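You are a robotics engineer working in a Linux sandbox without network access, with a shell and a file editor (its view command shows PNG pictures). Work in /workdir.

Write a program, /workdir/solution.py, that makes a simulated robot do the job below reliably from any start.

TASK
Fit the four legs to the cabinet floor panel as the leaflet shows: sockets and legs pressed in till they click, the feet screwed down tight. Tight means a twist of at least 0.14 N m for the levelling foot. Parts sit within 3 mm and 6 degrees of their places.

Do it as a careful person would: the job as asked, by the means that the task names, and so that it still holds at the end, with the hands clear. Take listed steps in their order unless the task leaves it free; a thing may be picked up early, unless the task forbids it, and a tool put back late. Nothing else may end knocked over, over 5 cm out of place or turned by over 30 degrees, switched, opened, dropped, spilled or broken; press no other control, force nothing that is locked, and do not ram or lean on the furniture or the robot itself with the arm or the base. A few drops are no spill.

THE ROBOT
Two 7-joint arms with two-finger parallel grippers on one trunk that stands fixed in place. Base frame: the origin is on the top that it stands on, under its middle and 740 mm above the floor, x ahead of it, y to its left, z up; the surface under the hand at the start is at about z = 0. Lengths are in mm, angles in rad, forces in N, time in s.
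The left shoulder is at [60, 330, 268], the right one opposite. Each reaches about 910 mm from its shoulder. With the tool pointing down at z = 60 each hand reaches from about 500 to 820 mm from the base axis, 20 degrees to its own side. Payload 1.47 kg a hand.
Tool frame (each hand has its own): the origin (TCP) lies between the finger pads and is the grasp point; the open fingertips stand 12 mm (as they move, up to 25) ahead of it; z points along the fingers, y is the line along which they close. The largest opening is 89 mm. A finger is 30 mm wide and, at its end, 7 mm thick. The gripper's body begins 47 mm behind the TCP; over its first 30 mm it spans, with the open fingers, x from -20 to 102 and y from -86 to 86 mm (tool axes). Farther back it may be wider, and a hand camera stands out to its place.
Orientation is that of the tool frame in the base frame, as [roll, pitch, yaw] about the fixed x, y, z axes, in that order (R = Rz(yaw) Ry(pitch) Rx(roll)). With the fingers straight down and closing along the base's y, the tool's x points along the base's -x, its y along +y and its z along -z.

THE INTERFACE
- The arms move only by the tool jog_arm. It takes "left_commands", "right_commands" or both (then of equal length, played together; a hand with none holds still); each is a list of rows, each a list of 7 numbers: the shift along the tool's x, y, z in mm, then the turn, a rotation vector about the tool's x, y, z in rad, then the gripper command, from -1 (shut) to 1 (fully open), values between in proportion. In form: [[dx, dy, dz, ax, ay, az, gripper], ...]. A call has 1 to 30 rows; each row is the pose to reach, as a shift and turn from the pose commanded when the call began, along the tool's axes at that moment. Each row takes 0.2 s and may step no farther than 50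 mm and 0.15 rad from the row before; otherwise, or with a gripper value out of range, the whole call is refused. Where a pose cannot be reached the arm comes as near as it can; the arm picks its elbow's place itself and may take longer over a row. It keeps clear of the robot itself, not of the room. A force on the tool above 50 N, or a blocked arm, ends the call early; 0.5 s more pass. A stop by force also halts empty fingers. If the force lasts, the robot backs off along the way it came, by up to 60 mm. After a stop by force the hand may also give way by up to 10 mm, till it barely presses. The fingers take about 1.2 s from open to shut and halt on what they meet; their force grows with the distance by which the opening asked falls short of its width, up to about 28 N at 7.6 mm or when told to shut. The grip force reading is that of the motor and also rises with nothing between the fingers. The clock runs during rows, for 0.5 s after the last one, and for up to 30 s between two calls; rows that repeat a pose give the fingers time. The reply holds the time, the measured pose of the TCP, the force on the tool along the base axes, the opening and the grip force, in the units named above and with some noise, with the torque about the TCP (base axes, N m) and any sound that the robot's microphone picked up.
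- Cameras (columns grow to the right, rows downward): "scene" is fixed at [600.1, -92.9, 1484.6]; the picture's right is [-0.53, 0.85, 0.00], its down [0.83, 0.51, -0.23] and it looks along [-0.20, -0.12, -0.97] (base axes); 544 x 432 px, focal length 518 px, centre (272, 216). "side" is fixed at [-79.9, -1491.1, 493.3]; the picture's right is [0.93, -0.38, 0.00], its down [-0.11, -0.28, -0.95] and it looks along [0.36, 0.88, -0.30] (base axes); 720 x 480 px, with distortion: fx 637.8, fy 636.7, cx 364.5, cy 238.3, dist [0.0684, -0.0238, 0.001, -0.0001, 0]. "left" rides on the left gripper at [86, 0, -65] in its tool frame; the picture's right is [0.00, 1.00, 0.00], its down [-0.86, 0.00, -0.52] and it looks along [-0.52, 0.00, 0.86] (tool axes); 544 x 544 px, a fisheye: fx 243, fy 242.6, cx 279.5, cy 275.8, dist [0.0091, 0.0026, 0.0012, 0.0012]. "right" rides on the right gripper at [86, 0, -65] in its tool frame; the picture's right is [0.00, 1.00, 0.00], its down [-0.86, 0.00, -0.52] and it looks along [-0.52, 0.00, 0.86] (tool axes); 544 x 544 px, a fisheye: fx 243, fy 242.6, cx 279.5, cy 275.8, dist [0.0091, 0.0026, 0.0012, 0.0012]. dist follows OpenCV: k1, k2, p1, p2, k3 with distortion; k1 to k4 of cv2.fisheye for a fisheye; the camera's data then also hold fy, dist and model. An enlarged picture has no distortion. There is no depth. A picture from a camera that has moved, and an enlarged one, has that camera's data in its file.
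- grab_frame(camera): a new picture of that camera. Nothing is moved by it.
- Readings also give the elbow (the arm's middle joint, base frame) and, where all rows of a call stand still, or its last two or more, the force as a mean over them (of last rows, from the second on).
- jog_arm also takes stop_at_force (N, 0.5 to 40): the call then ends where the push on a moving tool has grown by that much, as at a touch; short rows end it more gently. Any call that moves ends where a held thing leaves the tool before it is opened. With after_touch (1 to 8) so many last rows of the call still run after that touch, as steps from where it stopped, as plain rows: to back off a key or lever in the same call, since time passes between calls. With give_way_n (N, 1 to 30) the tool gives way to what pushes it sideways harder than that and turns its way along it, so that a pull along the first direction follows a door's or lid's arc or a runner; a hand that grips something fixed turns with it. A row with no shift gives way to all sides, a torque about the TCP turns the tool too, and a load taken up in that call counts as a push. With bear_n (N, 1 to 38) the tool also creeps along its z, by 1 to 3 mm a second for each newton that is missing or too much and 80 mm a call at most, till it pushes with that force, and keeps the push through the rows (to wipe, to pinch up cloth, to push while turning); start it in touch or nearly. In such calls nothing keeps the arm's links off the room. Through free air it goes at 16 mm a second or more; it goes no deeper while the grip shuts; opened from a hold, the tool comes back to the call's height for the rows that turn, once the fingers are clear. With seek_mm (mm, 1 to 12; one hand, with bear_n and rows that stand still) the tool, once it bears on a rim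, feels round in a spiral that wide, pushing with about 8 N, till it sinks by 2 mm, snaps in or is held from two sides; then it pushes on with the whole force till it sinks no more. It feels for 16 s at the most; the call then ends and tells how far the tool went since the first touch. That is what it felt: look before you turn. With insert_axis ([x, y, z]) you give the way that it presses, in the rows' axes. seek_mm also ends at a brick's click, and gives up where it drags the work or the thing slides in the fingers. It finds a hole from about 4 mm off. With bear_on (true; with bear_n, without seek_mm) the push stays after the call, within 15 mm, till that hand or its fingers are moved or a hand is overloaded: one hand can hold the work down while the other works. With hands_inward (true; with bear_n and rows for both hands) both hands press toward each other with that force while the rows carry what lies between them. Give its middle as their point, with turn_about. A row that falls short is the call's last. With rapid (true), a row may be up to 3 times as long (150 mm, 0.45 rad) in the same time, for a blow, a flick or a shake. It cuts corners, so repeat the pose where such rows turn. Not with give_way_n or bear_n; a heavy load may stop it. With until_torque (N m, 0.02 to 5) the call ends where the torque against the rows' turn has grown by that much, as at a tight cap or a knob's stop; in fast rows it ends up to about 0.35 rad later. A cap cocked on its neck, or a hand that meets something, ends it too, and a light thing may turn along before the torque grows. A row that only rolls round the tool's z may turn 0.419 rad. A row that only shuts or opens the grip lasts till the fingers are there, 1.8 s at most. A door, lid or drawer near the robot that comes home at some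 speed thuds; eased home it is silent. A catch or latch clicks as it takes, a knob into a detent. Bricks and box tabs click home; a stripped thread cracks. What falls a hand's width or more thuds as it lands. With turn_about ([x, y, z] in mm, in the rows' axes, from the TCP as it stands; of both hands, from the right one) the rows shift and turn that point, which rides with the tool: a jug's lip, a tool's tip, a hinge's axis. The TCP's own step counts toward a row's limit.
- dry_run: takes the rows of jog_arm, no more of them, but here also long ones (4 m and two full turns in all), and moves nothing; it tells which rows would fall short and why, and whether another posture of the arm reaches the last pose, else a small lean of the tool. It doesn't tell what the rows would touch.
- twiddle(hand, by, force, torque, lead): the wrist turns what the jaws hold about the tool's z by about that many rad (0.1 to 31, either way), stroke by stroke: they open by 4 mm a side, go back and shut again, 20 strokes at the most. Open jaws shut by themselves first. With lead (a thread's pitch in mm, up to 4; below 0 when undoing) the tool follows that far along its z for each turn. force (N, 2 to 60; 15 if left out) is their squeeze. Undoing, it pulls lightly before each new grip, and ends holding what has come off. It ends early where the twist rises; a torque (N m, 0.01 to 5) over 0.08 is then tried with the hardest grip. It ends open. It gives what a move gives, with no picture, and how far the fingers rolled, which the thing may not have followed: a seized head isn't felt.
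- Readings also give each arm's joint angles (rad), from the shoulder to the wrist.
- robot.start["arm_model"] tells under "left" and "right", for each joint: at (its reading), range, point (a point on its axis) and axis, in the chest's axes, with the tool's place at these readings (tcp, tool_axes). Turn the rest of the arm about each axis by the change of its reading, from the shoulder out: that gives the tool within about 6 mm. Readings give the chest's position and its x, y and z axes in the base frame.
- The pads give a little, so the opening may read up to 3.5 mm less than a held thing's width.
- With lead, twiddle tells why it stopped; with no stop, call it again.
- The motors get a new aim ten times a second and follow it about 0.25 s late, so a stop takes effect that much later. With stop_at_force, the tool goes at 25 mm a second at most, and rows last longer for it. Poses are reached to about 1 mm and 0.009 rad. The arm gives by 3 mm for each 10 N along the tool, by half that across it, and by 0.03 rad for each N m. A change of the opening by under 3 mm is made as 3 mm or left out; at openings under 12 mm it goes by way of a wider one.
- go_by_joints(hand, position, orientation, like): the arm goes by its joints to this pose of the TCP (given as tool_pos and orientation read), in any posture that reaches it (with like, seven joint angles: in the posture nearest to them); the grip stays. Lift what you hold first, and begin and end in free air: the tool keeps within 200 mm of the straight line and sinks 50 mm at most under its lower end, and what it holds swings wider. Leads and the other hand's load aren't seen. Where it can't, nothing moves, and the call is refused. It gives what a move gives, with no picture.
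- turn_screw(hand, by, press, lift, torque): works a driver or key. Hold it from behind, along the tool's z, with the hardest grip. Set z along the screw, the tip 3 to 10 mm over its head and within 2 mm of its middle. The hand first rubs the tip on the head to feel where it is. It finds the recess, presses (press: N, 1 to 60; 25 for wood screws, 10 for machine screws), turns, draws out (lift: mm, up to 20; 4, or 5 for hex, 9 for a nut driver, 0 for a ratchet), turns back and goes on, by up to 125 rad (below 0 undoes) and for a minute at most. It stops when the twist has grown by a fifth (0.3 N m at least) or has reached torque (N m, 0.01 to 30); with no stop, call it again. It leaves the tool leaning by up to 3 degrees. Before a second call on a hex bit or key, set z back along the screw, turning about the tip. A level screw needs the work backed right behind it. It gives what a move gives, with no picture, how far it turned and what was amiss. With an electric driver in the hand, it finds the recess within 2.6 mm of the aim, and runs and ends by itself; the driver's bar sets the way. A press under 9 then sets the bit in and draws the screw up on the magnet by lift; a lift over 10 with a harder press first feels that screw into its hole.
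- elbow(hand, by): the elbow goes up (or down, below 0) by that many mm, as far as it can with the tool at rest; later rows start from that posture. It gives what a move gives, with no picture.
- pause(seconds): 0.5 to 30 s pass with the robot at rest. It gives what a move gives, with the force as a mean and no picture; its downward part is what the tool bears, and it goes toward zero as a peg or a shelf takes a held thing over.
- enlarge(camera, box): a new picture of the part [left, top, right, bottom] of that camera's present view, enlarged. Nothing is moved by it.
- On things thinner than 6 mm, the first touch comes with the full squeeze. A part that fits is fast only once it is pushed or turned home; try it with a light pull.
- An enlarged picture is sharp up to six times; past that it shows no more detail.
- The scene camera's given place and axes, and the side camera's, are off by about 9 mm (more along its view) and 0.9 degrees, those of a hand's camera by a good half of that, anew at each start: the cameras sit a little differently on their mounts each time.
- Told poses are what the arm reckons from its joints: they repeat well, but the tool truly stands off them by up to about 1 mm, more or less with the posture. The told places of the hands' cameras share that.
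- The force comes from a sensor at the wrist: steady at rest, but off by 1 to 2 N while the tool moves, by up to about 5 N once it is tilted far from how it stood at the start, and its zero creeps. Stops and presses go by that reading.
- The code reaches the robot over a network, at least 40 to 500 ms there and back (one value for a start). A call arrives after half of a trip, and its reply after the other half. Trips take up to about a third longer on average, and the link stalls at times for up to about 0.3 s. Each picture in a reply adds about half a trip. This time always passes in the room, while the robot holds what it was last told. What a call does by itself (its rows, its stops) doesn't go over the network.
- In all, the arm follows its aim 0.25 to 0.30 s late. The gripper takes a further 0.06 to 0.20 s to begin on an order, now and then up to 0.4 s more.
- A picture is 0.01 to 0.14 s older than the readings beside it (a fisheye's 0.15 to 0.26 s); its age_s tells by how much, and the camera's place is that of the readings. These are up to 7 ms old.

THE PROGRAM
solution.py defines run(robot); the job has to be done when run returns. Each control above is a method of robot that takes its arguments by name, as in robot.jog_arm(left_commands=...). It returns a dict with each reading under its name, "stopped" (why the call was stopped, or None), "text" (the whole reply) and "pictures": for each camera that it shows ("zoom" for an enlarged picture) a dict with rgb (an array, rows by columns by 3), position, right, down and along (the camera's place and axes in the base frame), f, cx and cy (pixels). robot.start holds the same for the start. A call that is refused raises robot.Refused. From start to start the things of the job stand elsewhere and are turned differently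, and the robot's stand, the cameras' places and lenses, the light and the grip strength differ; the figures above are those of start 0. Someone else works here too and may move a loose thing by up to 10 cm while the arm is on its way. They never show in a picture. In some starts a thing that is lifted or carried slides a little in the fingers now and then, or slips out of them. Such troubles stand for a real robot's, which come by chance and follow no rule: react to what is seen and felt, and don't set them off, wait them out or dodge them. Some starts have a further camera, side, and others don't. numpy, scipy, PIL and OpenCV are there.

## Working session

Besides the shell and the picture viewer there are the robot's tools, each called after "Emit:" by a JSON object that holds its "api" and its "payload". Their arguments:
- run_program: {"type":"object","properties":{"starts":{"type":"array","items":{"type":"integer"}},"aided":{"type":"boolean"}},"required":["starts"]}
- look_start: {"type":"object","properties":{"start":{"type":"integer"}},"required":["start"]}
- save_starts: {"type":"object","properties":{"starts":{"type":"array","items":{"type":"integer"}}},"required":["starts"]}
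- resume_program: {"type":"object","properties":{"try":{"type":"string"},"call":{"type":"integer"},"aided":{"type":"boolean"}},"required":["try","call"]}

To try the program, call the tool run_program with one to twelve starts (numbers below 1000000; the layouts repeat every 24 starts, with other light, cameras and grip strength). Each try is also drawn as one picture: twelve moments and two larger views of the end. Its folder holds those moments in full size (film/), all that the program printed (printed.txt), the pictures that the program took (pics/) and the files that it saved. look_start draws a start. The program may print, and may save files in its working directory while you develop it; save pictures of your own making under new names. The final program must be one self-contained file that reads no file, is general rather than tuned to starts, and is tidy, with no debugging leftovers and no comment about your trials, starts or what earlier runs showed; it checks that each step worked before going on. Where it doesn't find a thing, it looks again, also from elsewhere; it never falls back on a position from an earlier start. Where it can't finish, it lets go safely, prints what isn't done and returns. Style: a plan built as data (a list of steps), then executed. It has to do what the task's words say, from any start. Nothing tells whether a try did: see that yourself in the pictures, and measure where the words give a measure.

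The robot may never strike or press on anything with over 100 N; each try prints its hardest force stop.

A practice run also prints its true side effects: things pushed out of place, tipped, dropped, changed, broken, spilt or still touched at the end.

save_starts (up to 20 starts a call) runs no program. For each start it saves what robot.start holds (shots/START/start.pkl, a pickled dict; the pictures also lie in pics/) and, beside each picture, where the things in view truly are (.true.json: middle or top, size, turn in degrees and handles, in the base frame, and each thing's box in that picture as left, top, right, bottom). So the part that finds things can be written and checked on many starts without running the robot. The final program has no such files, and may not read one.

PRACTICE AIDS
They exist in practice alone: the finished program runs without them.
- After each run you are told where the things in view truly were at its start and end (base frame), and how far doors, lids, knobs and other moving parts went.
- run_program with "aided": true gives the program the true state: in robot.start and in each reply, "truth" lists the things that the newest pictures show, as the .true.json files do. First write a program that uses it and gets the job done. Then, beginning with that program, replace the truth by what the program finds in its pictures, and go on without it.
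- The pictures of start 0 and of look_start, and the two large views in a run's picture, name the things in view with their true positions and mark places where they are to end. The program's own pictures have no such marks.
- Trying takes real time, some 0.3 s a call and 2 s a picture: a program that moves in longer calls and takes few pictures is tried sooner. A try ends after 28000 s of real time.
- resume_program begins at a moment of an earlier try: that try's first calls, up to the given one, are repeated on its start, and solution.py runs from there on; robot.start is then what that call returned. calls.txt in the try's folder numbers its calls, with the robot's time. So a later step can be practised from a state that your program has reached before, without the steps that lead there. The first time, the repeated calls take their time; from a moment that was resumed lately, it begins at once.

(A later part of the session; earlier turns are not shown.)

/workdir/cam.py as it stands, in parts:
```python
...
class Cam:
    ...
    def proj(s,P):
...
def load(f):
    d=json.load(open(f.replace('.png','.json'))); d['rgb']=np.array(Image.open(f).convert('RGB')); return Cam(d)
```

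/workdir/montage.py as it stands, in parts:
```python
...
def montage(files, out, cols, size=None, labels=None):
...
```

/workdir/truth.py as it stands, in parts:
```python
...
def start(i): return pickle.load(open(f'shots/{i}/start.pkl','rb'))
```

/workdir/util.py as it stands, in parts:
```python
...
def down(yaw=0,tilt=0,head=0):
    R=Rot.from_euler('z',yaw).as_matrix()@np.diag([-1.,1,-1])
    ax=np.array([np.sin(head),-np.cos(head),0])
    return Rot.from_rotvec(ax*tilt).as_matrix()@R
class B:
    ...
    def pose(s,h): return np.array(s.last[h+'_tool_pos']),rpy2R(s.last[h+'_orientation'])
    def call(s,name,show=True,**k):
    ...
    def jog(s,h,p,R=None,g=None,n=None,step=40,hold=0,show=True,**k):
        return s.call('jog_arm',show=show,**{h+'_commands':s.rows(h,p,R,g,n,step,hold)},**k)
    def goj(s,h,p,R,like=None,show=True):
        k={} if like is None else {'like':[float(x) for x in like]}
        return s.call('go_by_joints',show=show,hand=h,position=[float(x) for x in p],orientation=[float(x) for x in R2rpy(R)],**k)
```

Emit:
{"api": "resume_program", "payload": {"try": "runs/005_start0", "call": 46, "aided": true}}

```text
start 0: the program ran to its end; ended at 123 s after 36 calls; force stops 0; side effects: lg foot2 is still touched; picture: runs/006_start0/film.png
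truly, at the start (base frame, mm): cabinet floor panel middle [300.0, -231.0, 9.0], turned -88.0 degrees; corner socket middle [192.0, 101.0, 22.0], turned -10.0 degrees; threaded leg middle [531.0, -22.0, 16.0], turned 112.0 degrees; levelling foot middle [598.0, 118.0, 20.0], turned -113.0 degrees; corner socket middle [357.0, -729.0, 22.0], turned -16.0 degrees; threaded leg middle [63.0, -476.0, 16.0], turned -128.0 degrees; levelling foot middle [246.0, -553.0, 20.0], turned 96.0 degrees; corner socket middle [429.0, 80.0, 22.0], turned -22.0 degrees; threaded leg middle [286.0, 223.0, 16.0], turned -102.0 degrees; levelling foot middle [470.0, 164.0, 20.0], turned -5.0 degrees; corner socket middle [568.0, -645.0, 22.0], turned 138.0 degrees; threaded leg middle [36.0, -587.0, 16.0], turned 146.0 degrees; levelling foot middle [516.0, -521.0, 20.0], turned -93.0 degrees; leaflet middle [692.0, -237.0, 133.0], turned -86.0 degrees
truly, at the end (base frame, mm): cabinet floor panel middle [295.0, -231.0, 9.0], turned -86.0 degrees; corner socket middle [192.0, 101.0, 22.0], turned -10.0 degrees; threaded leg middle [531.0, -22.0, 16.0], turned 112.0 degrees; levelling foot middle [598.0, 118.0, 20.0], turned -113.0 degrees; corner socket middle [357.0, -729.0, 22.0], turned -16.0 degrees; threaded leg middle [63.0, -476.0, 16.0], turned -128.0 degrees; levelling foot middle [246.0, -553.0, 20.0], turned 96.0 degrees; corner socket middle [369.0, -52.0, 28.0], turned -21.0 degrees; threaded leg middle [369.0, -52.0, 76.0], turned 131.0 degrees; levelling foot middle [369.0, -52.0, 123.0], turned -60.0 degrees; corner socket middle [568.0, -645.0, 22.0], turned 138.0 degrees; threaded leg middle [36.0, -587.0, 16.0], turned 146.0 degrees; levelling foot middle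 [516.0, -521.0, 20.0], turned -93.0 degrees; leaflet middle [692.0, -237.0, 133.0], turned -86.0 degrees
{} real 1.7 []
   t: 95.5 | tool_pos: [369.9, -52.2, 147.2] | orientation: [3.14, -0.002, 3.129] | force: [-0.2, 0.5, 2.4] | mean force: [0.0, 0.44, 1.05] | moment: [-0.04, 0.01, 0.01] | gripper_width: 57.0 | grasp_force: 27.9
>> jog_arm {'bear_n': 5, 'until_torque': 0.2} real 1.9 []
   t: 97.4 | tool_pos: [371.9, -50.2, 146.4] | orientation: [3.136, -0.004, 1.628] | force: [3.2, 3.1, 2.2] | moment: [-0.01, -0.17, 0.04] | gripper_width: 57.0 | grasp_force: 28.1
   truth [([372.0, -53.0, 127.0], 0, 10.0)]
>> jog_arm {'bear_n': 5, 'until_torque': 0.2} real 1.6 []
   t: 99.2 | tool_pos: [372.1, -52.0, 145.7] | orientation: [3.14, -0.005, 0.127] | force: [4.6, 0.5, 1.8] | moment: [-0.22, -0.07, 0.03] | gripper_width: 57.0 | grasp_force: 27.3
   truth [([370.0, -52.0, 126.0], 0, -76.0)]
>> jog_arm {'bear_n': 5, 'until_torque': 0.2} real 1.6 []
   t: 101.0 | tool_pos: [369.6, -53.7, 145.0] | orientation: [3.14, -0.005, -1.377] | force: [1.3, -1.8, 3.1] | moment: [-0.15, -0.04, 0.03] | gripper_width: 57.0 | grasp_force: 27.3
   truth [([369.0, -51.0, 125.0], 0, -162.0)]
   truth [([369.0, -52.0, 125.0], 0, -162.0)]
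>> jog_arm {} real 1.2 []
   t: 109.2 | tool_pos: [369.8, -52.1, 143.3] | orientation: [3.14, 0.004, 3.129] | force: [1.4, 2.4, 2.2] | mean force: [0.67, 1.84, 1.41] | moment: [-0.03, -0.01, -0.01] | gripper_width: 57.0 | grasp_force: 27.5
>> jog_arm {'bear_n': 5, 'until_torque': 0.2} real 1.3 []
   t: 110.8 | tool_pos: [369.2, -52.6, 142.6] | orientation: [-3.141, 0.002, 1.627] | force: [0.1, 0.8, 4.5] | moment: [-0.06, 0.08, 0.03] | gripper_width: 57.0 | grasp_force: 26.9
   truth [([369.0, -52.0, 125.0], 0, 112.0)]
>> jog_arm {'bear_n': 5, 'until_torque': 0.2} real 1.5 []
   t: 112.6 | tool_pos: [368.8, -52.0, 141.8] | orientation: [-3.138, 0.003, 0.124] | force: [-2.3, 3.7, 4.4] | moment: [0.12, 0.1, 0.03] | gripper_width: 57.0 | grasp_force: 27.5
   truth [([369.0, -52.0, 124.0], 0, 26.0)]
>> jog_arm {'bear_n': 5, 'until_torque': 0.2} real 1.7 []
   t: 114.7 | tool_pos: [369.2, -51.4, 141.2] | orientation: [-3.141, 0.005, -1.375] | force: [-0.6, 4.4, 2.8] | moment: [-0.08, 0.04, 0.04] | gripper_width: 57.0 | grasp_force: 27.4
   truth [([369.0, -52.0, 123.0], 0, -60.0)]
   truth [([369.0, -52.0, 123.0], 0, -60.0)]
>> jog_arm {} real 1.5 []
   t: 122.9 | tool_pos: [369.7, -51.8, 140.0] | orientation: [-3.141, 0.0, 3.124] | force: [0.0, 0.4, -0.2] | mean force: [0.0, 0.44, -0.04] | moment: [-0.03, 0.0, 0.0] | gripper_width: 56.3 | grasp_force: 27.3
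```

```bash
cd /workdir; cut -c1-420 runs/006_start0/printed.txt | head -22 | sed 's/gripper_width.*grasp_force: [0-9.]*//'
```

```text
>> jog_arm {'bear_n': 10, 'seek_mm': 4} real 17.1 []
   t: 81.7 | tool_pos: [373.7, -53.3, 150.0] | orientation: [-3.136, 0.009, 3.129] | force: [7.5, -2.1, 8.1] | mean force: [-0.15, 1.53, 7.14] | moment: [-0.09, -0.03, 0.02] |  | the left tool went since the first touch: [-4.8, -1.2, -0.1]
   truth [([374.0, -53.0, 130.0], 0, -6.0)]
>> jog_arm {'bear_n': 5, 'until_torque': 0.2} real 1.6 []
   t: 83.7 | tool_pos: [372.5, -52.4, 149.1] | orientation: [3.138, 0.007, 1.63] | force: [4.6, -0.1, 3.4] | moment: [-0.13, 0.05, 0.02] | 
   truth [([372.0, -53.0, 129.0], 0, -92.0)]
>> jog_arm {'bear_n': 5, 'until_torque': 0.2} real 1.5 []
   t: 85.4 | tool_pos: [372.3, -52.2, 148.6] | orientation: [3.141, 0.0, 0.131] | force: [4.2, -0.5, 4.0] | moment: [0.05, 0.12, 0.04] | 
   truth [([372.0, -52.0, 128.0], 0, -178.0)]
>> jog_arm {'bear_n': 5, 'until_torque': 0.2} real 1.7 []
   t: 87.3 | tool_pos: [372.1, -52.2, 147.9] | orientation: [-3.138, -0.003, -1.368] | force: [3.9, -0.4, 2.2] | moment: [0.09, -0.11, 0.03] | 
   truth [([372.0, -52.0, 127.0], 0, 96.0)]
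   truth [([372.0, -52.0, 127.0], 0, 96.0)]
>> jog_arm {} real 1.7 []
   t: 95.5 | tool_pos: [369.9, -52.2, 147.2] | orientation: [3.14, -0.002, 3.129] | force: [-0.2, 0.5, 2.4] | mean force: [0.0, 0.44, 1.05] | moment: [-0.04, 0.01, 0.01] | 
>> jog_arm {'bear_n': 5, 'until_torque': 0.2} real 1.9 []
   t: 97.4 | tool_pos: [371.9, -50.2, 146.4] | orientation: [3.136, -0.004, 1.628] | force: [3.2, 3.1, 2.2] | moment: [-0.01, -0.17, 0.04] | 
   truth [([372.0, -53.0, 127.0], 0, 10.0)]
>> jog_arm {'bear_n': 5, 'until_torque': 0.2} real 1.6 []
   t: 99.2 | tool_pos: [372.1, -52.0, 145.7] | orientation: [3.14, -0.005, 0.127] | force: [4.6, 0.5, 1.8] | moment: [-0.22, -0.07, 0.03] | 
   truth [([370.0, -52.0, 126.0], 0, -76.0)]
>> jog_arm {'bear_n': 5, 'until_torque': 0.2} real 1.6 []
```

```bash
cd /workdir; tail -3 runs/006_start0/calls.txt; cat util.py > solution.py; cat >> solution.py <<'E'
def tr(r,name,near):
    T=[t for t in r.get('truth',[]) if name in t['name'] and np.linalg.norm(np.array(t['centre'][:2])-near[:2])<40]
    print('   truth',[(t['centre'],t['tilt'],t['yaw']) for t in T])
def run(robot):
    b=B(robot); b.g['left']=-1
    H=np.array([378,-51.3,18])
    look=lambda: tr(b.call('grab_frame',camera='left',show=False),'foot',H)
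    r=b.call('jog_arm',left_commands=[[0,0,5*i,0,0,0,-1] for i in range(1,6)],stop_at_force=6)
    look()
    for k in range(3):
        r=b.call('twiddle',hand='left',by=31,force=20,torque=0.2,lead=3)
        print(repr(r['stopped']),[k for k in r if not k.startswith(('left','right'))])
        look()
        if r['stopped']: break
    b.call('enlarge',camera='side',box=[260,130,380,260],show=False)
    r=b.call('jog_arm',left_commands=[[0,0,0,0,0,0,-1]]*3)
    for k in range(4):
        r=b.call('jog_arm',left_commands=[[0,0,0,0,0,0.02*i,-1] for i in range(1,6)]+[[0,0,0,0,0,0.1,-1]]*2,until_torque=0.3)
        look()
        if r['stopped']: break
    b.call('pause',hand='left',seconds=0.5) if 0 else None
E
```

```text
80 119.3 s jog_arm
81 121.0 s jog_arm
82 122.9 s jog_arm
```

Emit:
{"api": "resume_program", "payload": {"try": "runs/005_start0", "call": 46, "aided": true}}

```text
start 0: the program ran to its end; ended at 148 s after 14 calls; force stops 0; side effects: lg foot2 is still touched; picture: runs/007_start0/film.png
truly, at the start (base frame, mm): cabinet floor panel middle [300.0, -231.0, 9.0], turned -88.0 degrees; corner socket middle [192.0, 101.0, 22.0], turned -10.0 degrees; threaded leg middle [531.0, -22.0, 16.0], turned 112.0 degrees; levelling foot middle [598.0, 118.0, 20.0], turned -113.0 degrees; corner socket middle [357.0, -729.0, 22.0], turned -16.0 degrees; threaded leg middle [63.0, -476.0, 16.0], turned -128.0 degrees; levelling foot middle [246.0, -553.0, 20.0], turned 96.0 degrees; corner socket middle [429.0, 80.0, 22.0], turned -22.0 degrees; threaded leg middle [286.0, 223.0, 16.0], turned -102.0 degrees; levelling foot middle [470.0, 164.0, 20.0], turned -5.0 degrees; corner socket middle [568.0, -645.0, 22.0], turned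 138.0 degrees; threaded leg middle [36.0, -587.0, 16.0], turned 146.0 degrees; levelling foot middle [516.0, -521.0, 20.0], turned -93.0 degrees; leaflet middle [692.0, -237.0, 133.0], turned -86.0 degrees
truly, at the end (base frame, mm): cabinet floor panel middle [301.0, -230.0, 9.0], turned -88.0 degrees; corner socket middle [192.0, 101.0, 22.0], turned -10.0 degrees; threaded leg middle [531.0, -22.0, 16.0], turned 112.0 degrees; levelling foot middle [598.0, 118.0, 20.0], turned -113.0 degrees; corner socket middle [357.0, -729.0, 22.0], turned -16.0 degrees; threaded leg middle [63.0, -476.0, 16.0], turned -128.0 degrees; levelling foot middle [246.0, -553.0, 20.0], turned 96.0 degrees; corner socket middle [378.0, -52.0, 28.0], turned -27.0 degrees; threaded leg middle [378.0, -52.0, 76.0], turned 101.0 degrees; levelling foot middle [379.0, -52.0, 121.0], turned -25.0 degrees; corner socket middle [568.0, -645.0, 22.0], turned 138.0 degrees; threaded leg middle [36.0, -587.0, 16.0], turned 146.0 degrees; levelling foot middle [516.0, -521.0, 20.0], turned -93.0 degrees; leaflet middle [692.0, -237.0, 133.0], turned -86.0 degrees
 {'stop_at_force': 6} real 1.5 []
   t: 64.9 | tool_pos: [378.2, -52.0, 150.1] | orientation: [-3.142, -0.004, 3.138] | force: [-0.8, 1.1, 0.8] | moment: [-0.06, 0.04, 0.01] | gripper_width: 57.0 | grasp_force: 26.5 | stopped in row 5 (left hand): the force on the tool changed by as much as was asked; the commanded pose now lies on the row's line, as far along as the tool got
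   truth [([379.0, -52.0, 130.0], 0, -5.0)]
>> twiddle {'hand': 'left', 'by': 31, 'force': 20, 'torque': 0.2, 'lead': 3} real 52.0 []
   t: 136.8 | tool_pos: [378.4, -51.2, 142.8] | orientation: [3.126, -0.007, 1.051] | force: [0.2, 0.4, -0.2] | mean force: [0.11, 0.53, -0.21] | moment: [-0.08, 0.04, 0.01] | gripper_width: 70.4 | grasp_force: 0.0 | fingers rolled: 18.727 | strokes: 8 | stopped: the twist at the wrist rose to the torque asked for
'the twist at the wrist rose to the torque asked for' ['stopped', 'text', 't', 'chest position', 'chest axes', 'fingers rolled', 'strokes', 'truth', 'pictures']
   truth [([378.0, -52.0, 121.0], 0, -2.0)]
>> jog_arm {} real 1.2 []
   t: 139.0 | tool_pos: [378.4, -51.2, 143.1] | orientation: [3.126, -0.007, 1.051] | force: [0.0, 0.4, -0.1] | mean force: [0.12, 0.46, -0.07] | moment: [-0.07, 0.02, 0.01] | gripper_width: 57.3 | grasp_force: 27.7
>> jog_arm {'until_torque': 0.3} real 1.8 []
   t: 141.5 | tool_pos: [378.4, -51.1, 143.1] | orientation: [3.124, -0.005, 0.95] | force: [0.0, 0.2, -0.2] | mean force: [-0.07, 0.13, -0.16] | moment: [-0.05, 0.0, 0.07] | gripper_width: 57.3 | grasp_force: 28.0
   truth [([378.0, -52.0, 121.0], 0, -8.0)]
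>> jog_arm {'until_torque': 0.3} real 1.4 []
   t: 143.7 | tool_pos: [378.5, -51.2, 143.1] | orientation: [3.126, -0.007, 0.85] | force: [0.2, 0.5, -0.4] | mean force: [0.04, 0.49, -0.35] | moment: [-0.07, 0.05, 0.08] | gripper_width: 57.3 | grasp_force: 27.0
   truth [([378.0, -52.0, 121.0], 0, -14.0)]
>> jog_arm {'until_torque': 0.3} real 1.5 []
   t: 145.9 | tool_pos: [378.6, -51.5, 143.1] | orientation: [3.128, -0.007, 0.749] | force: [0.1, 0.5, -0.3] | mean force: [0.07, 0.64, -0.23] | moment: [-0.21, -0.09, 0.07] | gripper_width: 57.3 | grasp_force: 27.5
   truth [([379.0, -52.0, 121.0], 0, -19.0)]
>> jog_arm {'until_torque': 0.3} real 1.5 []
   t: 148.1 | tool_pos: [378.7, -51.5, 143.1] | orientation: [3.13, -0.007, 0.651] | force: [-0.2, 0.3, -0.4] | mean force: [-0.38, 0.36, -0.22] | moment: [-0.21, -0.08, 0.07] | gripper_width: 57.0 | grasp_force: 27.4
   truth [([379.0, -52.0, 121.0], 0, -25.0)]
```

```bash
cd /workdir; grep -n twiddle runs/007_start0/calls.txt; cat util.py > solution.py; cat >> solution.py <<'E'
def tr(r,name,near):
    T=[t for t in r.get('truth',[]) if name in t['name'] and np.linalg.norm(np.array(t['centre'][:2])-near[:2])<40]
    return [(t['name'].split()[1],t['centre'][2],t['yaw']) for t in T]
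def run(robot):
    b=B(robot); b.g['left']=-1
    H=np.array([378,-51.3,18])
    def look(tag,r): print(tag,r['left_moment'],r.get('left_mean moment'),round(r['left_orientation'][2],3),(r['stopped'] or '')[:70],r.get('heard'),tr(b.call('grab_frame',camera='left',show=False),'',H))
    r=b.call('jog_arm',left_commands=[[0,0,0,0,0,0,-1]]*3,show=False); look('grip',r)
    for tq,st in((0.1,0.05),(0.15,0.05),(0.2,0.05),(0.25,0.05),(0.15,0.15),(0.2,0.15),(0.3,0.15)):
        r=b.call('jog_arm',left_commands=[[0,0,0,0,0,st*i,-1] for i in range(1,int(0.3/st)+1)],until_torque=tq,show=False); look((tq,st),r)
    r=b.call('jog_arm',left_commands=[[0,0,0,0,0,0,0.6]]*3,show=False); look('open',r)
    for tq in (0.2,0.3,0.4):
        r=b.call('twiddle',hand='left',by=2,force=20,torque=tq,lead=3,show=False); look(('tw',tq,r['fingers rolled']),r)
E
```

```text
49:49 136.8 s twiddle
```

Emit:
{"api": "resume_program", "payload": {"try": "runs/007_start0", "call": 49, "aided": true}}

```text
start 0: the program ran to its end; ended at 188 s after 24 calls; force stops 0; side effects: none; picture: runs/008_start0/film.png
truly, at the start (base frame, mm): cabinet floor panel middle [300.0, -231.0, 9.0], turned -88.0 degrees; corner socket middle [192.0, 101.0, 22.0], turned -10.0 degrees; threaded leg middle [531.0, -22.0, 16.0], turned 112.0 degrees; levelling foot middle [598.0, 118.0, 20.0], turned -113.0 degrees; corner socket middle [357.0, -729.0, 22.0], turned -16.0 degrees; threaded leg middle [63.0, -476.0, 16.0], turned -128.0 degrees; levelling foot middle [246.0, -553.0, 20.0], turned 96.0 degrees; corner socket middle [429.0, 80.0, 22.0], turned -22.0 degrees; threaded leg middle [286.0, 223.0, 16.0], turned -102.0 degrees; levelling foot middle [470.0, 164.0, 20.0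], turned -5.0 degrees; corner socket middle [568.0, -645.0, 22.0], turned 138.0 degrees; threaded leg middle [36.0, -587.0, 16.0], turned 146.0 degrees; levelling foot middle [516.0, -521.0, 20.0], turned -93.0 degrees; leaflet middle [692.0, -237.0, 133.0], turned -86.0 degrees
truly, at the end (base frame, mm): cabinet floor panel middle [301.0, -230.0, 9.0], turned -88.0 degrees; corner socket middle [192.0, 101.0, 22.0], turned -10.0 degrees; threaded leg middle [531.0, -22.0, 16.0], turned 112.0 degrees; levelling foot middle [598.0, 118.0, 20.0], turned -113.0 degrees; corner socket middle [357.0, -729.0, 22.0], turned -16.0 degrees; threaded leg middle [63.0, -476.0, 16.0], turned -128.0 degrees; levelling foot middle [246.0, -553.0, 20.0], turned 96.0 degrees; corner socket middle [378.0, -52.0, 28.0], turned -48.0 degrees; threaded leg middle [378.0, -52.0, 76.0], turned 63.0 degrees; levelling foot middle [378.0, -52.0, 121.0], turned -70.0 degrees; corner socket middle [568.0, -645.0, 22.0], turned 138.0 degrees; threaded leg middle [36.0, -587.0, 16.0], turned 146.0 degrees; levelling foot middle [516.0, -521.0, 20.0], turned -93.0 degrees; leaflet middle [692.0, -237.0, 133.0], turned -86.0 degrees
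grip [-0.08, 0.04, 0.01] None 1.051  None [('socket', 28.0, -25.0), ('leg', 76.0, 123.0), ('foot', 121.0, -2.0)]
(0.1, 0.05) [-0.07, 0.01, -0.06] None 1.035 stopped in row 2 (left hand): the torque grew by the amount asked; the None [('socket', 28.0, -25.0), ('leg', 76.0, 122.0), ('foot', 121.0, -3.0)]
(0.15, 0.05) [-0.04, -0.01, -0.07] None 1.009 stopped in row 3 (left hand): the torque grew by the amount asked; the None [('socket', 28.0, -26.0), ('leg', 76.0, 120.0), ('foot', 121.0, -5.0)]
(0.2, 0.05) [-0.06, 0.04, -0.06] None 0.946 stopped in row 3 (left hand): the torque grew by the amount asked; the None [('socket', 28.0, -27.0), ('leg', 76.0, 117.0), ('foot', 121.0, -8.0)]
(0.25, 0.05) [-0.02, -0.01, 0.09] None 0.701  None [('socket', 28.0, -30.0), ('leg', 76.0, 105.0), ('foot', 121.0, -22.0)]
(0.15, 0.15) [-0.04, 0.04, -0.06] None 0.623 stopped in row 2 (left hand): the torque grew by the amount asked; the None [('socket', 28.0, -31.0), ('leg', 76.0, 102.0), ('foot', 121.0, -26.0)]
(0.2, 0.15) [-0.09, 0.02, -0.06] None 0.548 stopped in row 2 (left hand): the torque grew by the amount asked; the None [('socket', 28.0, -31.0), ('leg', 76.0, 100.0), ('foot', 121.0, -31.0)]
(0.3, 0.15) [-0.02, -0.07, -0.06] None 0.375 stopped in row 2 (left hand): the torque grew by the amount asked; the None [('socket', 28.0, -34.0), ('leg', 76.0, 93.0), ('foot', 121.0, -39.0)]
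open [-0.11, 0.02, 0.0] None 0.375  None [('socket', 28.0, -34.0), ('leg', 76.0, 93.0), ('foot', 121.0, -40.0)]
('tw', 0.2, 0.017) [-0.08, 0.02, 0.01] None 0.293 the twist at the wrist rose to the torque asked for None [('socket', 28.0, -37.0), ('leg', 76.0, 88.0), ('foot', 121.0, -46.0)]
('tw', 0.3, 0.017) [-0.06, -0.01, 0.01] None 0.129 the twist at the wrist rose to the torque asked for None [('socket', 28.0, -42.0), ('leg', 76.0, 77.0), ('foot', 121.0, -56.0)]
('tw', 0.4, 0.122) [-0.11, 0.01, 0.01] None -0.096 the twist at the wrist rose to the torque asked for None [('socket', 28.0, -48.0), ('leg', 76.0, 63.0), ('foot', 121.0, -70.0)]
```

```bash
cd /workdir; cat util.py > solution.py; cat >> solution.py <<'E'
def tr(r,name,near):
    T=[t for t in r.get('truth',[]) if name in t['name'] and np.linalg.norm(np.array(t['centre'][:2])-near[:2])<40]
    return [(t['name'].split()[1],t['centre'][2],t['yaw']) for t in T]
def run(robot):
    b=B(robot); b.g['left']=-1
    H=np.array([378,-51.3,18])
    def look(tag,r): print(tag,r['left_moment'],round(r['left_orientation'][2],3),(r['stopped'] or '')[:70],r.get('heard'),tr(b.call('grab_frame',camera='left',show=False),'',H))
    b.jog('left',b.pose('left')[0]+[0,0,60],g=0.6,show=False)
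    b.goj('left',[378.3,-51.5,205],down(np.pi/2+0.6),show=False)
    R=down(np.pi+1.0,np.radians(85),1.0)
    z=R[:,2]; P=np.array([378,-51.7,72.])
    b.goj('right',P-z*90+[0,0,60],R)
    b.jog('right',P-z*90,R,show=False)
    b.jog('right',P,R,stop_at_force=8)
    b.jog('right',P,R,g=-1)
    b.jog('left',[378.3,-51.5,143],stop_at_force=6)
    b.call('enlarge',camera='side',box=[200,100,420,280],show=False)
    r=b.call('jog_arm',left_commands=[[0,0,0,0,0,0,-1]]*3,show=False); look('grip',r)
    for k in range(14):
        r=b.call('jog_arm',left_commands=[[0,0,0,0,0,0.05,-1]]*3,show=False); look((k,r['right_moment'][2]),r)
E
```

```text
(no output)
```

Emit:
{"api": "resume_program", "payload": {"try": "runs/007_start0", "call": 49, "aided": true}}

```text
start 0: the program ran to its end; ended at 178 s after 38 calls; force stops 0; side effects: none; picture: runs/009_start0/film.png
truly, at the start (base frame, mm): cabinet floor panel middle [300.0, -231.0, 9.0], turned -88.0 degrees; corner socket middle [192.0, 101.0, 22.0], turned -10.0 degrees; threaded leg middle [531.0, -22.0, 16.0], turned 112.0 degrees; levelling foot middle [598.0, 118.0, 20.0], turned -113.0 degrees; corner socket middle [357.0, -729.0, 22.0], turned -16.0 degrees; threaded leg middle [63.0, -476.0, 16.0], turned -128.0 degrees; levelling foot middle [246.0, -553.0, 20.0], turned 96.0 degrees; corner socket middle [429.0, 80.0, 22.0], turned -22.0 degrees; threaded leg middle [286.0, 223.0, 16.0], turned -102.0 degrees; levelling foot middle [470.0, 164.0, 20.0], turned -5.0 degrees; corner socket middle [568.0, -645.0, 22.0], turned 138.0 degrees; threaded leg middle [36.0, -587.0, 16.0], turned 146.0 degrees; levelling foot middle [516.0, -521.0, 20.0], turned -93.0 degrees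; leaflet middle [692.0, -237.0, 133.0], turned -86.0 degrees
truly, at the end (base frame, mm): cabinet floor panel middle [255.0, -207.0, 9.0], turned -76.0 degrees; corner socket middle [192.0, 101.0, 22.0], turned -10.0 degrees; threaded leg middle [531.0, -22.0, 16.0], turned 112.0 degrees; levelling foot middle [598.0, 118.0, 20.0], turned -113.0 degrees; corner socket middle [357.0, -729.0, 22.0], turned -16.0 degrees; threaded leg middle [63.0, -476.0, 16.0], turned -128.0 degrees; levelling foot middle [263.0, -552.0, 20.0], turned 91.0 degrees; corner socket middle [295.0, -16.0, 28.0], turned -13.0 degrees; threaded leg middle [295.0, -16.0, 76.0], turned 135.0 degrees; levelling foot middle [295.0, -16.0, 121.0], turned 10.0 degrees; corner socket middle [568.0, -645.0, 22.0], turned 138.0 degrees; threaded leg middle [30.0, -588.0, 16.0], turned 57.0 degrees; levelling foot middle [516.0, -521.0, 20.0], turned -93.0 degrees; leaflet middle [692.0, -237.0, 133.0], turned -86.0 degrees
>> go_by_joints {'hand': 'right', 'position': [329.55783367746733, -127.14420402972996, 139.8440168472892], 'orientation': [3.1415926535897922, -1.4835298641951806, 1.0000000000000007]} real 3.2 []
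   t: 145.7 | tool_pos: [329.2, -126.3, 140.0] | orientation: [3.129, -1.48, 1.018] | force: [-0.1, -0.6, -1.2] | moment: [0.16, -0.1, 0.03] | gripper_width: 89.0 | grasp_force: 0.1
>> jog_arm {'stop_at_force': 8} real 3.2 []
   t: 151.8 | tool_pos: [378.0, -52.6, 71.7] | orientation: [3.12, -1.485, 1.016] | force: [0.0, -0.7, -1.1] | moment: [0.13, -0.09, 0.05] | gripper_width: 89.0 | grasp_force: 0.1
>> jog_arm {} real 1.0 []
   t: 153.1 | tool_pos: [378.4, -51.8, 72.1] | orientation: [-3.1, -1.48, 0.965] | force: [-0.2, -0.4, -1.3] | moment: [0.17, -0.11, 0.0] | gripper_width: 11.2 | grasp_force: 1.7
>> jog_arm {'stop_at_force': 6} real 2.0 []
   t: 156.2 | tool_pos: [378.1, -51.7, 143.3] | orientation: [-3.14, 0.002, -0.971] | force: [0.1, 0.5, -0.3] | moment: [-0.09, 0.01, 0.01] | gripper_width: 70.4 | grasp_force: 0.1
grip [-0.06, -0.02, 0.01] -0.971  None []
(0, 0.02) [-0.07, 0.03, 0.01] -1.019  None []
(1, 0.03) [-0.02, 0.04, 0.01] -1.066  None []
(2, 0.06) [-0.06, -0.01, 0.01] -1.117  None []
(3, 0.04) [-0.08, 0.01, 0.01] -1.164  None []
(4, 0.04) [-0.08, 0.02, 0.0] -1.217  None []
(5, 0.03) [-0.05, 0.03, 0.01] -1.272  None []
(6, 0.03) [-0.06, 0.05, 0.01] -1.319  None []
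(7, 0.04) [-0.08, 0.04, 0.01] -1.366  None []
(8, 0.06) [-0.05, 0.05, 0.01] -1.417  None []
(9, 0.05) [-0.06, 0.04, 0.01] -1.464  None []
(10, 0.03) [-0.06, 0.02, 0.01] -1.516  None []
(11, 0.03) [-0.05, -0.01, 0.01] -1.567  None []
(12, 0.03) [-0.06, 0.02, 0.01] -1.592  None []
(13, 0.03) [-0.06, 0.01, 0.01] -1.609  None []
```

View /workdir/runs/009_start0/film.png

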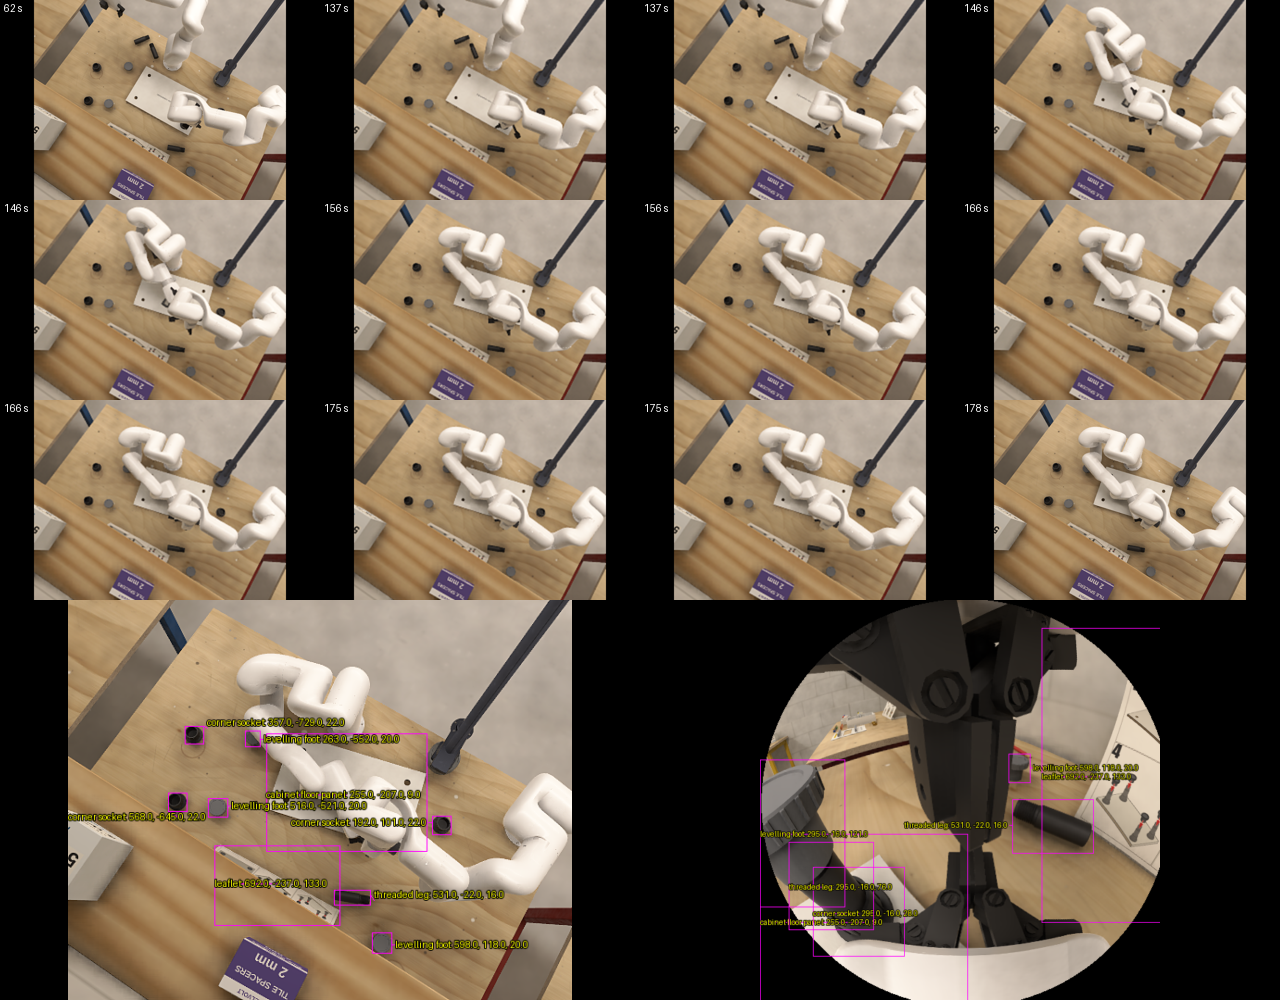

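```bash
cd /workdir; sed -n 48,62p runs/009_start0/calls.txt; ls runs/009_start0/film
```

```text
48 65.0 s grab_frame
49 136.8 s twiddle
50 137.9 s jog_arm
51 140.8 s go_by_joints
52 145.7 s go_by_joints
53 146.8 s jog_arm
54 151.8 s jog_arm
55 153.1 s jog_arm
56 156.2 s jog_arm
57 156.3 s enlarge
58 158.7 s jog_arm
59 158.8 s grab_frame
60 160.1 s jog_arm
61 160.2 s grab_frame
62 161.5 s jog_arm
00_62s.png
01_137s.png
02_137s.png
03_146s.png
04_146s.png
05_156s.png
06_156s.png
07_166s.png
08_166s.png
09_175s.png
10_175s.png
11_178s.png
```

```bash
cd /workdir; cat > kin.py <<'E'
import numpy as np
SIGN={'left':np.array([-1,1,-1,-1,-1,1,-1.]),'right':np.array([1,1,1,-1,1,1,1.])}
def rot(axis,a):
    c,s=np.cos(a),np.sin(a); M=np.zeros(np.shape(a)+(3,3)); i,j={'x':(1,2),'y':(2,0),'z':(0,1)}[axis]
    M[...,3-i-j,3-i-j]=1;M[...,i,i]=c;M[...,j,j]=c;M[...,i,j]=-s;M[...,j,i]=s
    return M
TW=[0,-1,1,1,1,1,-1]
OFF=np.array([[0,0,0],[0,0,0],[0,-293,0],[52.5,0,0],[77.5,-342.5,0],[0,0,0],[76,97,0.]])
def frames(h,q,tcp=149.8,flip=0):
    q=np.asarray(q,float)*SIGN[h]+[0,0,0,np.pi,0,0,0]
    R=np.broadcast_to(np.eye(3),q.shape[:-1]+(3,3)); p=np.zeros(q.shape[:-1]+(3,))+[60,330 if h=='left' else -330,268]
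    Rs=[];ps=[]
    for i in range(7):
        p=p+R@OFF[i]; R=R@rot('x',TW[i]*np.pi/2)@rot('z',q[...,i]); Rs.append(R);ps.append(p)
    Rs.append(R@rot('z',np.pi*flip)); ps.append(p+R[...,2]*tcp)
    return np.stack(Rs,-3),np.stack(ps,-2)
E
python3 - <<'E'
from kin import *; from truth import *; from util import *
np.set_printoptions(precision=3,suppress=True,linewidth=150)
for i in (0,5,22):
  s=start(i)
  for h in('left','right'):
    m=s['arm_model'][h]
    R,p=frames(h,m['at'])
    print(h,(R[:7,:,2]*np.array(m['axis'])).sum(1), np.abs(p[:7]-[0,0,268]-m['point']).max(1), p[7]-[0,0,268]-m['tcp'], Rot.from_matrix(R[7].T@np.array(m['tool_axes']).T).as_rotvec(), p[7]-s[h+'_tool_pos'])
E
```

```text
left [-1.  1. -1. -1. -1.  1. -1.] [0.    0.    0.025 0.074 0.013 0.013 0.025] [-0.057 -0.062  0.015] [-0.  0. -0.] [-0.057 -0.262 -0.085]
right [ 1.  1.  1. -1.  1.  1.  1.] [0.    0.    0.063 0.059 0.045 0.045 0.04 ] [ 0.006  0.07  -0.04 ] [ 0. -0.  0.] [-0.394  0.07  -0.04 ]
left [-1.  1. -1. -1. -1.  1. -1.] [0.    0.    0.062 0.034 0.041 0.041 0.084] [-0.035  0.013 -0.084] [-0. -0. -0.] [ 0.265 -0.287  0.016]
right [ 1.  1.  1. -1.  1.  1.  1.] [0.    0.    0.072 0.062 0.054 0.054 0.081] [ 0.013 -0.014  0.009] [-0.  0. -0.] [ 0.213 -0.314  0.009]
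left [-1.  1. -1. -1. -1.  1. -1.] [0.    0.    0.068 0.056 0.052 0.052 0.021] [ 0.071 -0.059 -0.004] [-0.  0. -0.] [-0.029 -0.059 -0.004]
right [ 1.  1.  1. -1.  1.  1.  1.] [0.    0.    0.084 0.077 0.086 0.086 0.069] [ 0.043 -0.031 -0.068] [-0. -0. -0.] [0.143 0.069 0.232]
```

```bash
cd /workdir; cat >> kin.py <<'E'
LO=np.array([-3.05433,-2.02458,-3.05433,-0.05236,-3.05433,-1.65806,-3.05433]);HI=np.array([3.05433,2.05949,3.05433,3.15905,3.05433,3.10669,3.05433])
def ik(h,p,R,q7=np.arange(-3,3.01,0.1)):
    t7=np.asarray(q7)*SIGN[h][6]
    R6=R@rot('z',-t7)@rot('x',np.pi/2)
    D=np.asarray(p)-149.8*R[:,2]-R6@OFF[6]-[60,330 if h=='left' else -330,268]
    A,B=52.5*77.5-293*342.5,52.5*342.5+293*77.5
    out=[]
    with np.errstate(invalid='ignore'):
        t4=np.arctan2(B,A)-np.arccos(((D*D).sum(-1)-52.5**2-293**2-77.5**2-342.5**2)/2/np.hypot(A,B))
        c,s=np.cos(t4),np.sin(t4);a=52.5+77.5*c+342.5*s;b=293+77.5*s-342.5*c
        dx,dy=(D*R6[...,0]).sum(-1),(D*R6[...,1]).sum(-1)
        for sg in(1,-1):
            t6=np.arctan2(dx,dy)+sg*np.arccos((a*s-b*c)/np.hypot(dx,dy))
            z5=R6[...,0]*np.sin(t6)[:,None]+R6[...,1]*np.cos(t6)[:,None]
            det=(a*c+b*s)[:,None]
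            x3=(c[:,None]*D+b[:,None]*z5)/det;z3=(s[:,None]*D-a[:,None]*z5)/det;y3=np.cross(z3,x3)
            x4=c[:,None]*x3+s[:,None]*z3
            t5=np.arctan2((R6[...,2]*x4).sum(-1),(R6[...,2]*y3).sum(-1))
            for k in(1,-1):
                out.append(np.stack([np.arctan2(k*z3[:,1],k*z3[:,0]),k*np.arccos(z3[:,2]),np.arctan2(k*y3[:,2],-k*x3[:,2]),t4-np.pi,t5,(t6+np.pi)%(2*np.pi)-np.pi,t7],-1)*SIGN[h])
    q=np.concatenate(out)
    return q[((q>LO)&(q<HI)).all(1)]
E
python3 - <<'E'
from kin import *; from util import *
np.set_printoptions(precision=3,suppress=True,linewidth=150)
for h in('left','right'):
    R=down(0.4,0.5,1.);p=[400,0,100]
    q=ik(h,p,R);Rs,ps=frames(h,q);print(len(q),np.abs(ps[:,7]-p).max(),np.abs(Rs[:,7]-R).max())
E
cat util.py kin.py > solution.py; cat >> solution.py <<'E'
def goq(b,h,q):
    R,p=frames(h,q); t=b.last['t']
    r=b.goj(h,p[7],R[7],like=q,show=False)
    if r: print(h,np.round(np.array(r[h+'_joint angles'])-q,3),round(r['t']-t,1),r['stopped'])
def lookat(b,h,c,tgt,up=(0,0,1)):
    al=np.array(tgt,float)-c;al/=np.linalg.norm(al);rt=np.cross(up,al);rt/=np.linalg.norm(rt);dn=np.cross(al,rt)
    Cw=np.array([rt,dn,al]).T;Ct=np.array([[0,1,0],[-.8564,0,-.5164],[-.5164,0,.8564]]).T
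    R=Cw@Ct.T;p=c-R@[86,0,-65]
    Q=ik(h,p,R);q0=np.array(b.last[h+'_joint angles'])
    if not len(Q): print('none');return
    goq(b,h,Q[np.argmin(((Q-q0)**2).sum(1))])
def run(robot):
    b=B(robot)
    goq(b,'left',np.array([0.4,0.0,0,1.4,0,1.5,-2.7]))
    goq(b,'left',np.array([0,0.0,0,1.57,0,1.57,-3.0]))
    goq(b,'left',np.array([0,0.0,0,1.57,0,1.57,0]))
    lookat(b,'right',np.array([400,-400,450.]),[400,0,200])
    lookat(b,'right',np.array([330,-200,480.]),[260,330,400])
    b.call('grab_frame',camera='right',show=False)
    b.call('enlarge',camera='right',box=[120,100,440,420],show=False)
    goq(b,'left',np.array([1.0,-0.6,0,1.57,0,2.17,0]))
    b.call('grab_frame',camera='right',show=False)
    goq(b,'left',np.array([-1.57,0,0,1.57,0,1.57,0]))
    b.call('enlarge',camera='right',box=[120,100,440,420],show=False)
    goq(b,'left',np.array([-2.9,0,0,1.57,0,1.57,0]))
    b.call('enlarge',camera='right',box=[70,70,470,470],show=False)
    goq(b,'left',np.array([0,0,0,1.57,0,1.57,1.57]))
    goq(b,'left',np.array([1.57,0,0,1.57,0,1.57,1.57]))  if 0 else None
    goq(b,'left',np.array([0,-0.5,0,1.0,0,2.64,1.57]))
    goq(b,'left',np.array([1.57,-0.9,0,1.0,0,3.0,1.57]))
    b.call('enlarge',camera='right',box=[70,70,470,470],show=False)
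    goq(b,'left',np.array([0,0,0,1.57,0,1.57,1.57]))
    lookat(b,'right',np.array([330,-200,480.]),[-100,0,450])
    b.call('grab_frame',camera='right',show=False)
E
```

```text
64 4.263256414560601e-13 1.1657341758564144e-15
100 1.9042545318370685e-12 3.497202527569243e-15
```

Emit:
{"api": "run_program", "payload": {"starts": [18]}}

```text
start 18: the program ran to its end; ended at 42 s after 20 calls; force stops 0; side effects: none; picture: runs/010_start18/film.png
truly, at the start (base frame, mm): cabinet floor panel middle [340.0, 50.0, 9.0], turned -90.0 degrees; corner socket middle [302.0, 351.0, 22.0], turned 99.0 degrees; threaded leg middle [516.0, 453.0, 16.0], turned -27.0 degrees; levelling foot middle [92.0, 200.0, 20.0], turned -161.0 degrees; corner socket middle [350.0, -424.0, 22.0], turned -75.0 degrees; threaded leg middle [138.0, -171.0, 16.0], turned -119.0 degrees; levelling foot middle [301.0, -248.0, 20.0], turned -150.0 degrees; corner socket middle [305.0, 536.0, 22.0], turned 45.0 degrees; threaded leg middle [566.0, 366.0, 16.0], turned -18.0 degrees; levelling foot middle [401.0, 411.0, 20.0], turned 71.0 degrees; corner socket middle [571.0, -277.0, 22.0], turned 175.0 degrees; threaded leg middle [518.0, -155.0, 16.0], turned 73.0 degrees; levelling foot middle [525.0, -388.0, 20.0], turned 160.0 degrees; leaflet middle [688.0, 21.0, 133.0], turned -82.0 degrees
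truly, at the end (base frame, mm): cabinet floor panel middle [340.0, 50.0, 9.0], turned -90.0 degrees; corner socket middle [302.0, 351.0, 22.0], turned 99.0 degrees; threaded leg middle [516.0, 453.0, 16.0], turned -27.0 degrees; levelling foot middle [92.0, 200.0, 20.0], turned -161.0 degrees; corner socket middle [350.0, -424.0, 22.0], turned -75.0 degrees; threaded leg middle [138.0, -171.0, 16.0], turned -119.0 degrees; levelling foot middle [301.0, -248.0, 20.0], turned -150.0 degrees; corner socket middle [305.0, 536.0, 22.0], turned 45.0 degrees; threaded leg middle [566.0, 366.0, 16.0], turned -18.0 degrees; levelling foot middle [401.0, 411.0, 20.0], turned 71.0 degrees; corner socket middle [571.0, -277.0, 22.0], turned 175.0 degrees; threaded leg middle [518.0, -155.0, 16.0], turned 73.0 degrees; levelling foot middle [525.0, -388.0, 20.0], turned 160.0 degrees
left [ 0.083  0.002 -0.084 -0.002  0.002  0.001  0.   ] 1.8 None
left [ 0.271  0.    -0.265 -0.001 -0.003  0.001  0.009] 2.2 None
left [ 0.234  0.002 -0.234 -0.001 -0.002  0.003  0.   ] 5.3 None
right [-1.677  2.636 -2.548  0.078  2.234 -0.449  3.763] 4.6 None
right [-0.037  0.018  0.008 -0.001  0.016  0.028 -0.009] 2.1 None
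left [-0.042  0.001  0.017 -0.001  0.01   0.001 -0.019] 3.1 None
left [ 0.031 -0.002 -0.031  0.004  0.    -0.006  0.005] 5.0 None
left [ 0.813  0.    -0.815  0.001  0.002 -0.001 -0.005] 3.2 None
left [-0.051  0.     0.049  0.001  0.     0.001 -0.003] 4.8 None
left [-0.045  0.003  0.009 -0.002  0.007  0.001 -0.032] 3.1 None
go_by_joints REFUSED it found no way there; nothing moved
left [-0.07   0.     0.068 -0.001  0.     0.003 -0.001] 4.2 None
right [-0.141  0.032  0.095 -0.012  0.01   0.037 -0.044] 1.8 None
```

```bash
cd /workdir; ls runs/010_start18/pics | grep png; cat > ov.py <<'E'
from cam import *; from kin import *; from montage import montage
# link, a, b, radius (link frames)
CAPS=[(-1,(0,0,-260),(0,0,-90),50),
(0,(0,0,-110),(0,0,0),52),(0,(0,0,0),(0,45,0),54),
(1,(0,0,40),(0,0,80),52),(1,(0,0,70),(0,-110,45),50),(1,(0,-110,40),(0,-200,0),47),
(2,(0,0,-100),(45,0,-10),47),(2,(52,10,0),(52,-50,0),47),
(3,(0,0,40),(0,0,70),45),(3,(0,0,60),(77,-60,30),44),(3,(77,-60,20),(77,-170,0),41),
(4,(0,0,-170),(0,50,-60),36),(4,(0,55,-60),(0,55,0),36),
(5,(0,0,-20),(0,0,30),42),(5,(0,0,10),(76,0,0),42),(5,(76,-10,0),(76,70,0),42),
(6,(0,0,-30),(0,0,20),40)]
def draw(C,h,q,caps=CAPS):
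    im=C.rgb.copy();R,p=frames(h,q)
    for n,(l,a,b,r) in enumerate(caps):
        Rl,pl=(np.eye(3),p[0]) if l<0 else (R[l],p[l])
        pts=[]
        for c in(pl+Rl@np.array(a),pl+Rl@np.array(b)):
            d=c-C.p;d/=np.linalg.norm(d);u=np.cross(d,[0.1,0,1]);u/=np.linalg.norm(u);v=np.cross(d,u);t=np.linspace(0,6.28,40)[:,None]
            pts.append(C.proj(c+r*(u*np.cos(t)+v*np.sin(t))))
        cv2.polylines(im,[cv2.convexHull(np.concatenate(pts).astype(np.int32))],True,[(255,0,0),(0,160,0),(0,0,255)][l%3],1)
    return im
if __name__=='__main__':
    import glob
    f=sorted(glob.glob('runs/010_start18/pics/0*_zoom.png'));g=sorted(glob.glob('runs/010_start18/pics/0*_right.png'))
    qs=[[0,0,0,1.57,0,1.57,0],[-1.57,0,0,1.57,0,1.57,0],[-2.9,0,0,1.57,0,1.57,0],[0,-.5,0,1,0,2.64,1.57]]
    qs[0][0]+=.234;qs[0][2]-=.234;qs[2][0]+=.813;qs[2][2]-=.815
    ims=[]
    for x,q in zip(f,qs):
        C=load(x);ims.append(draw(C,'left',q))
    ims.append(draw(load(g[1]),'left',qs[0]));ims.append(load(g[-1]).rgb)
    montage(ims,'m3.png',3,size=(640,640))
E
python3 ov.py
```

```text
000_left.png
000_right.png
000_scene.png
000_side.png
008_right.png
009_zoom.png
011_right.png
014_zoom.png
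016_zoom.png
021_zoom.png
025_right.png
```

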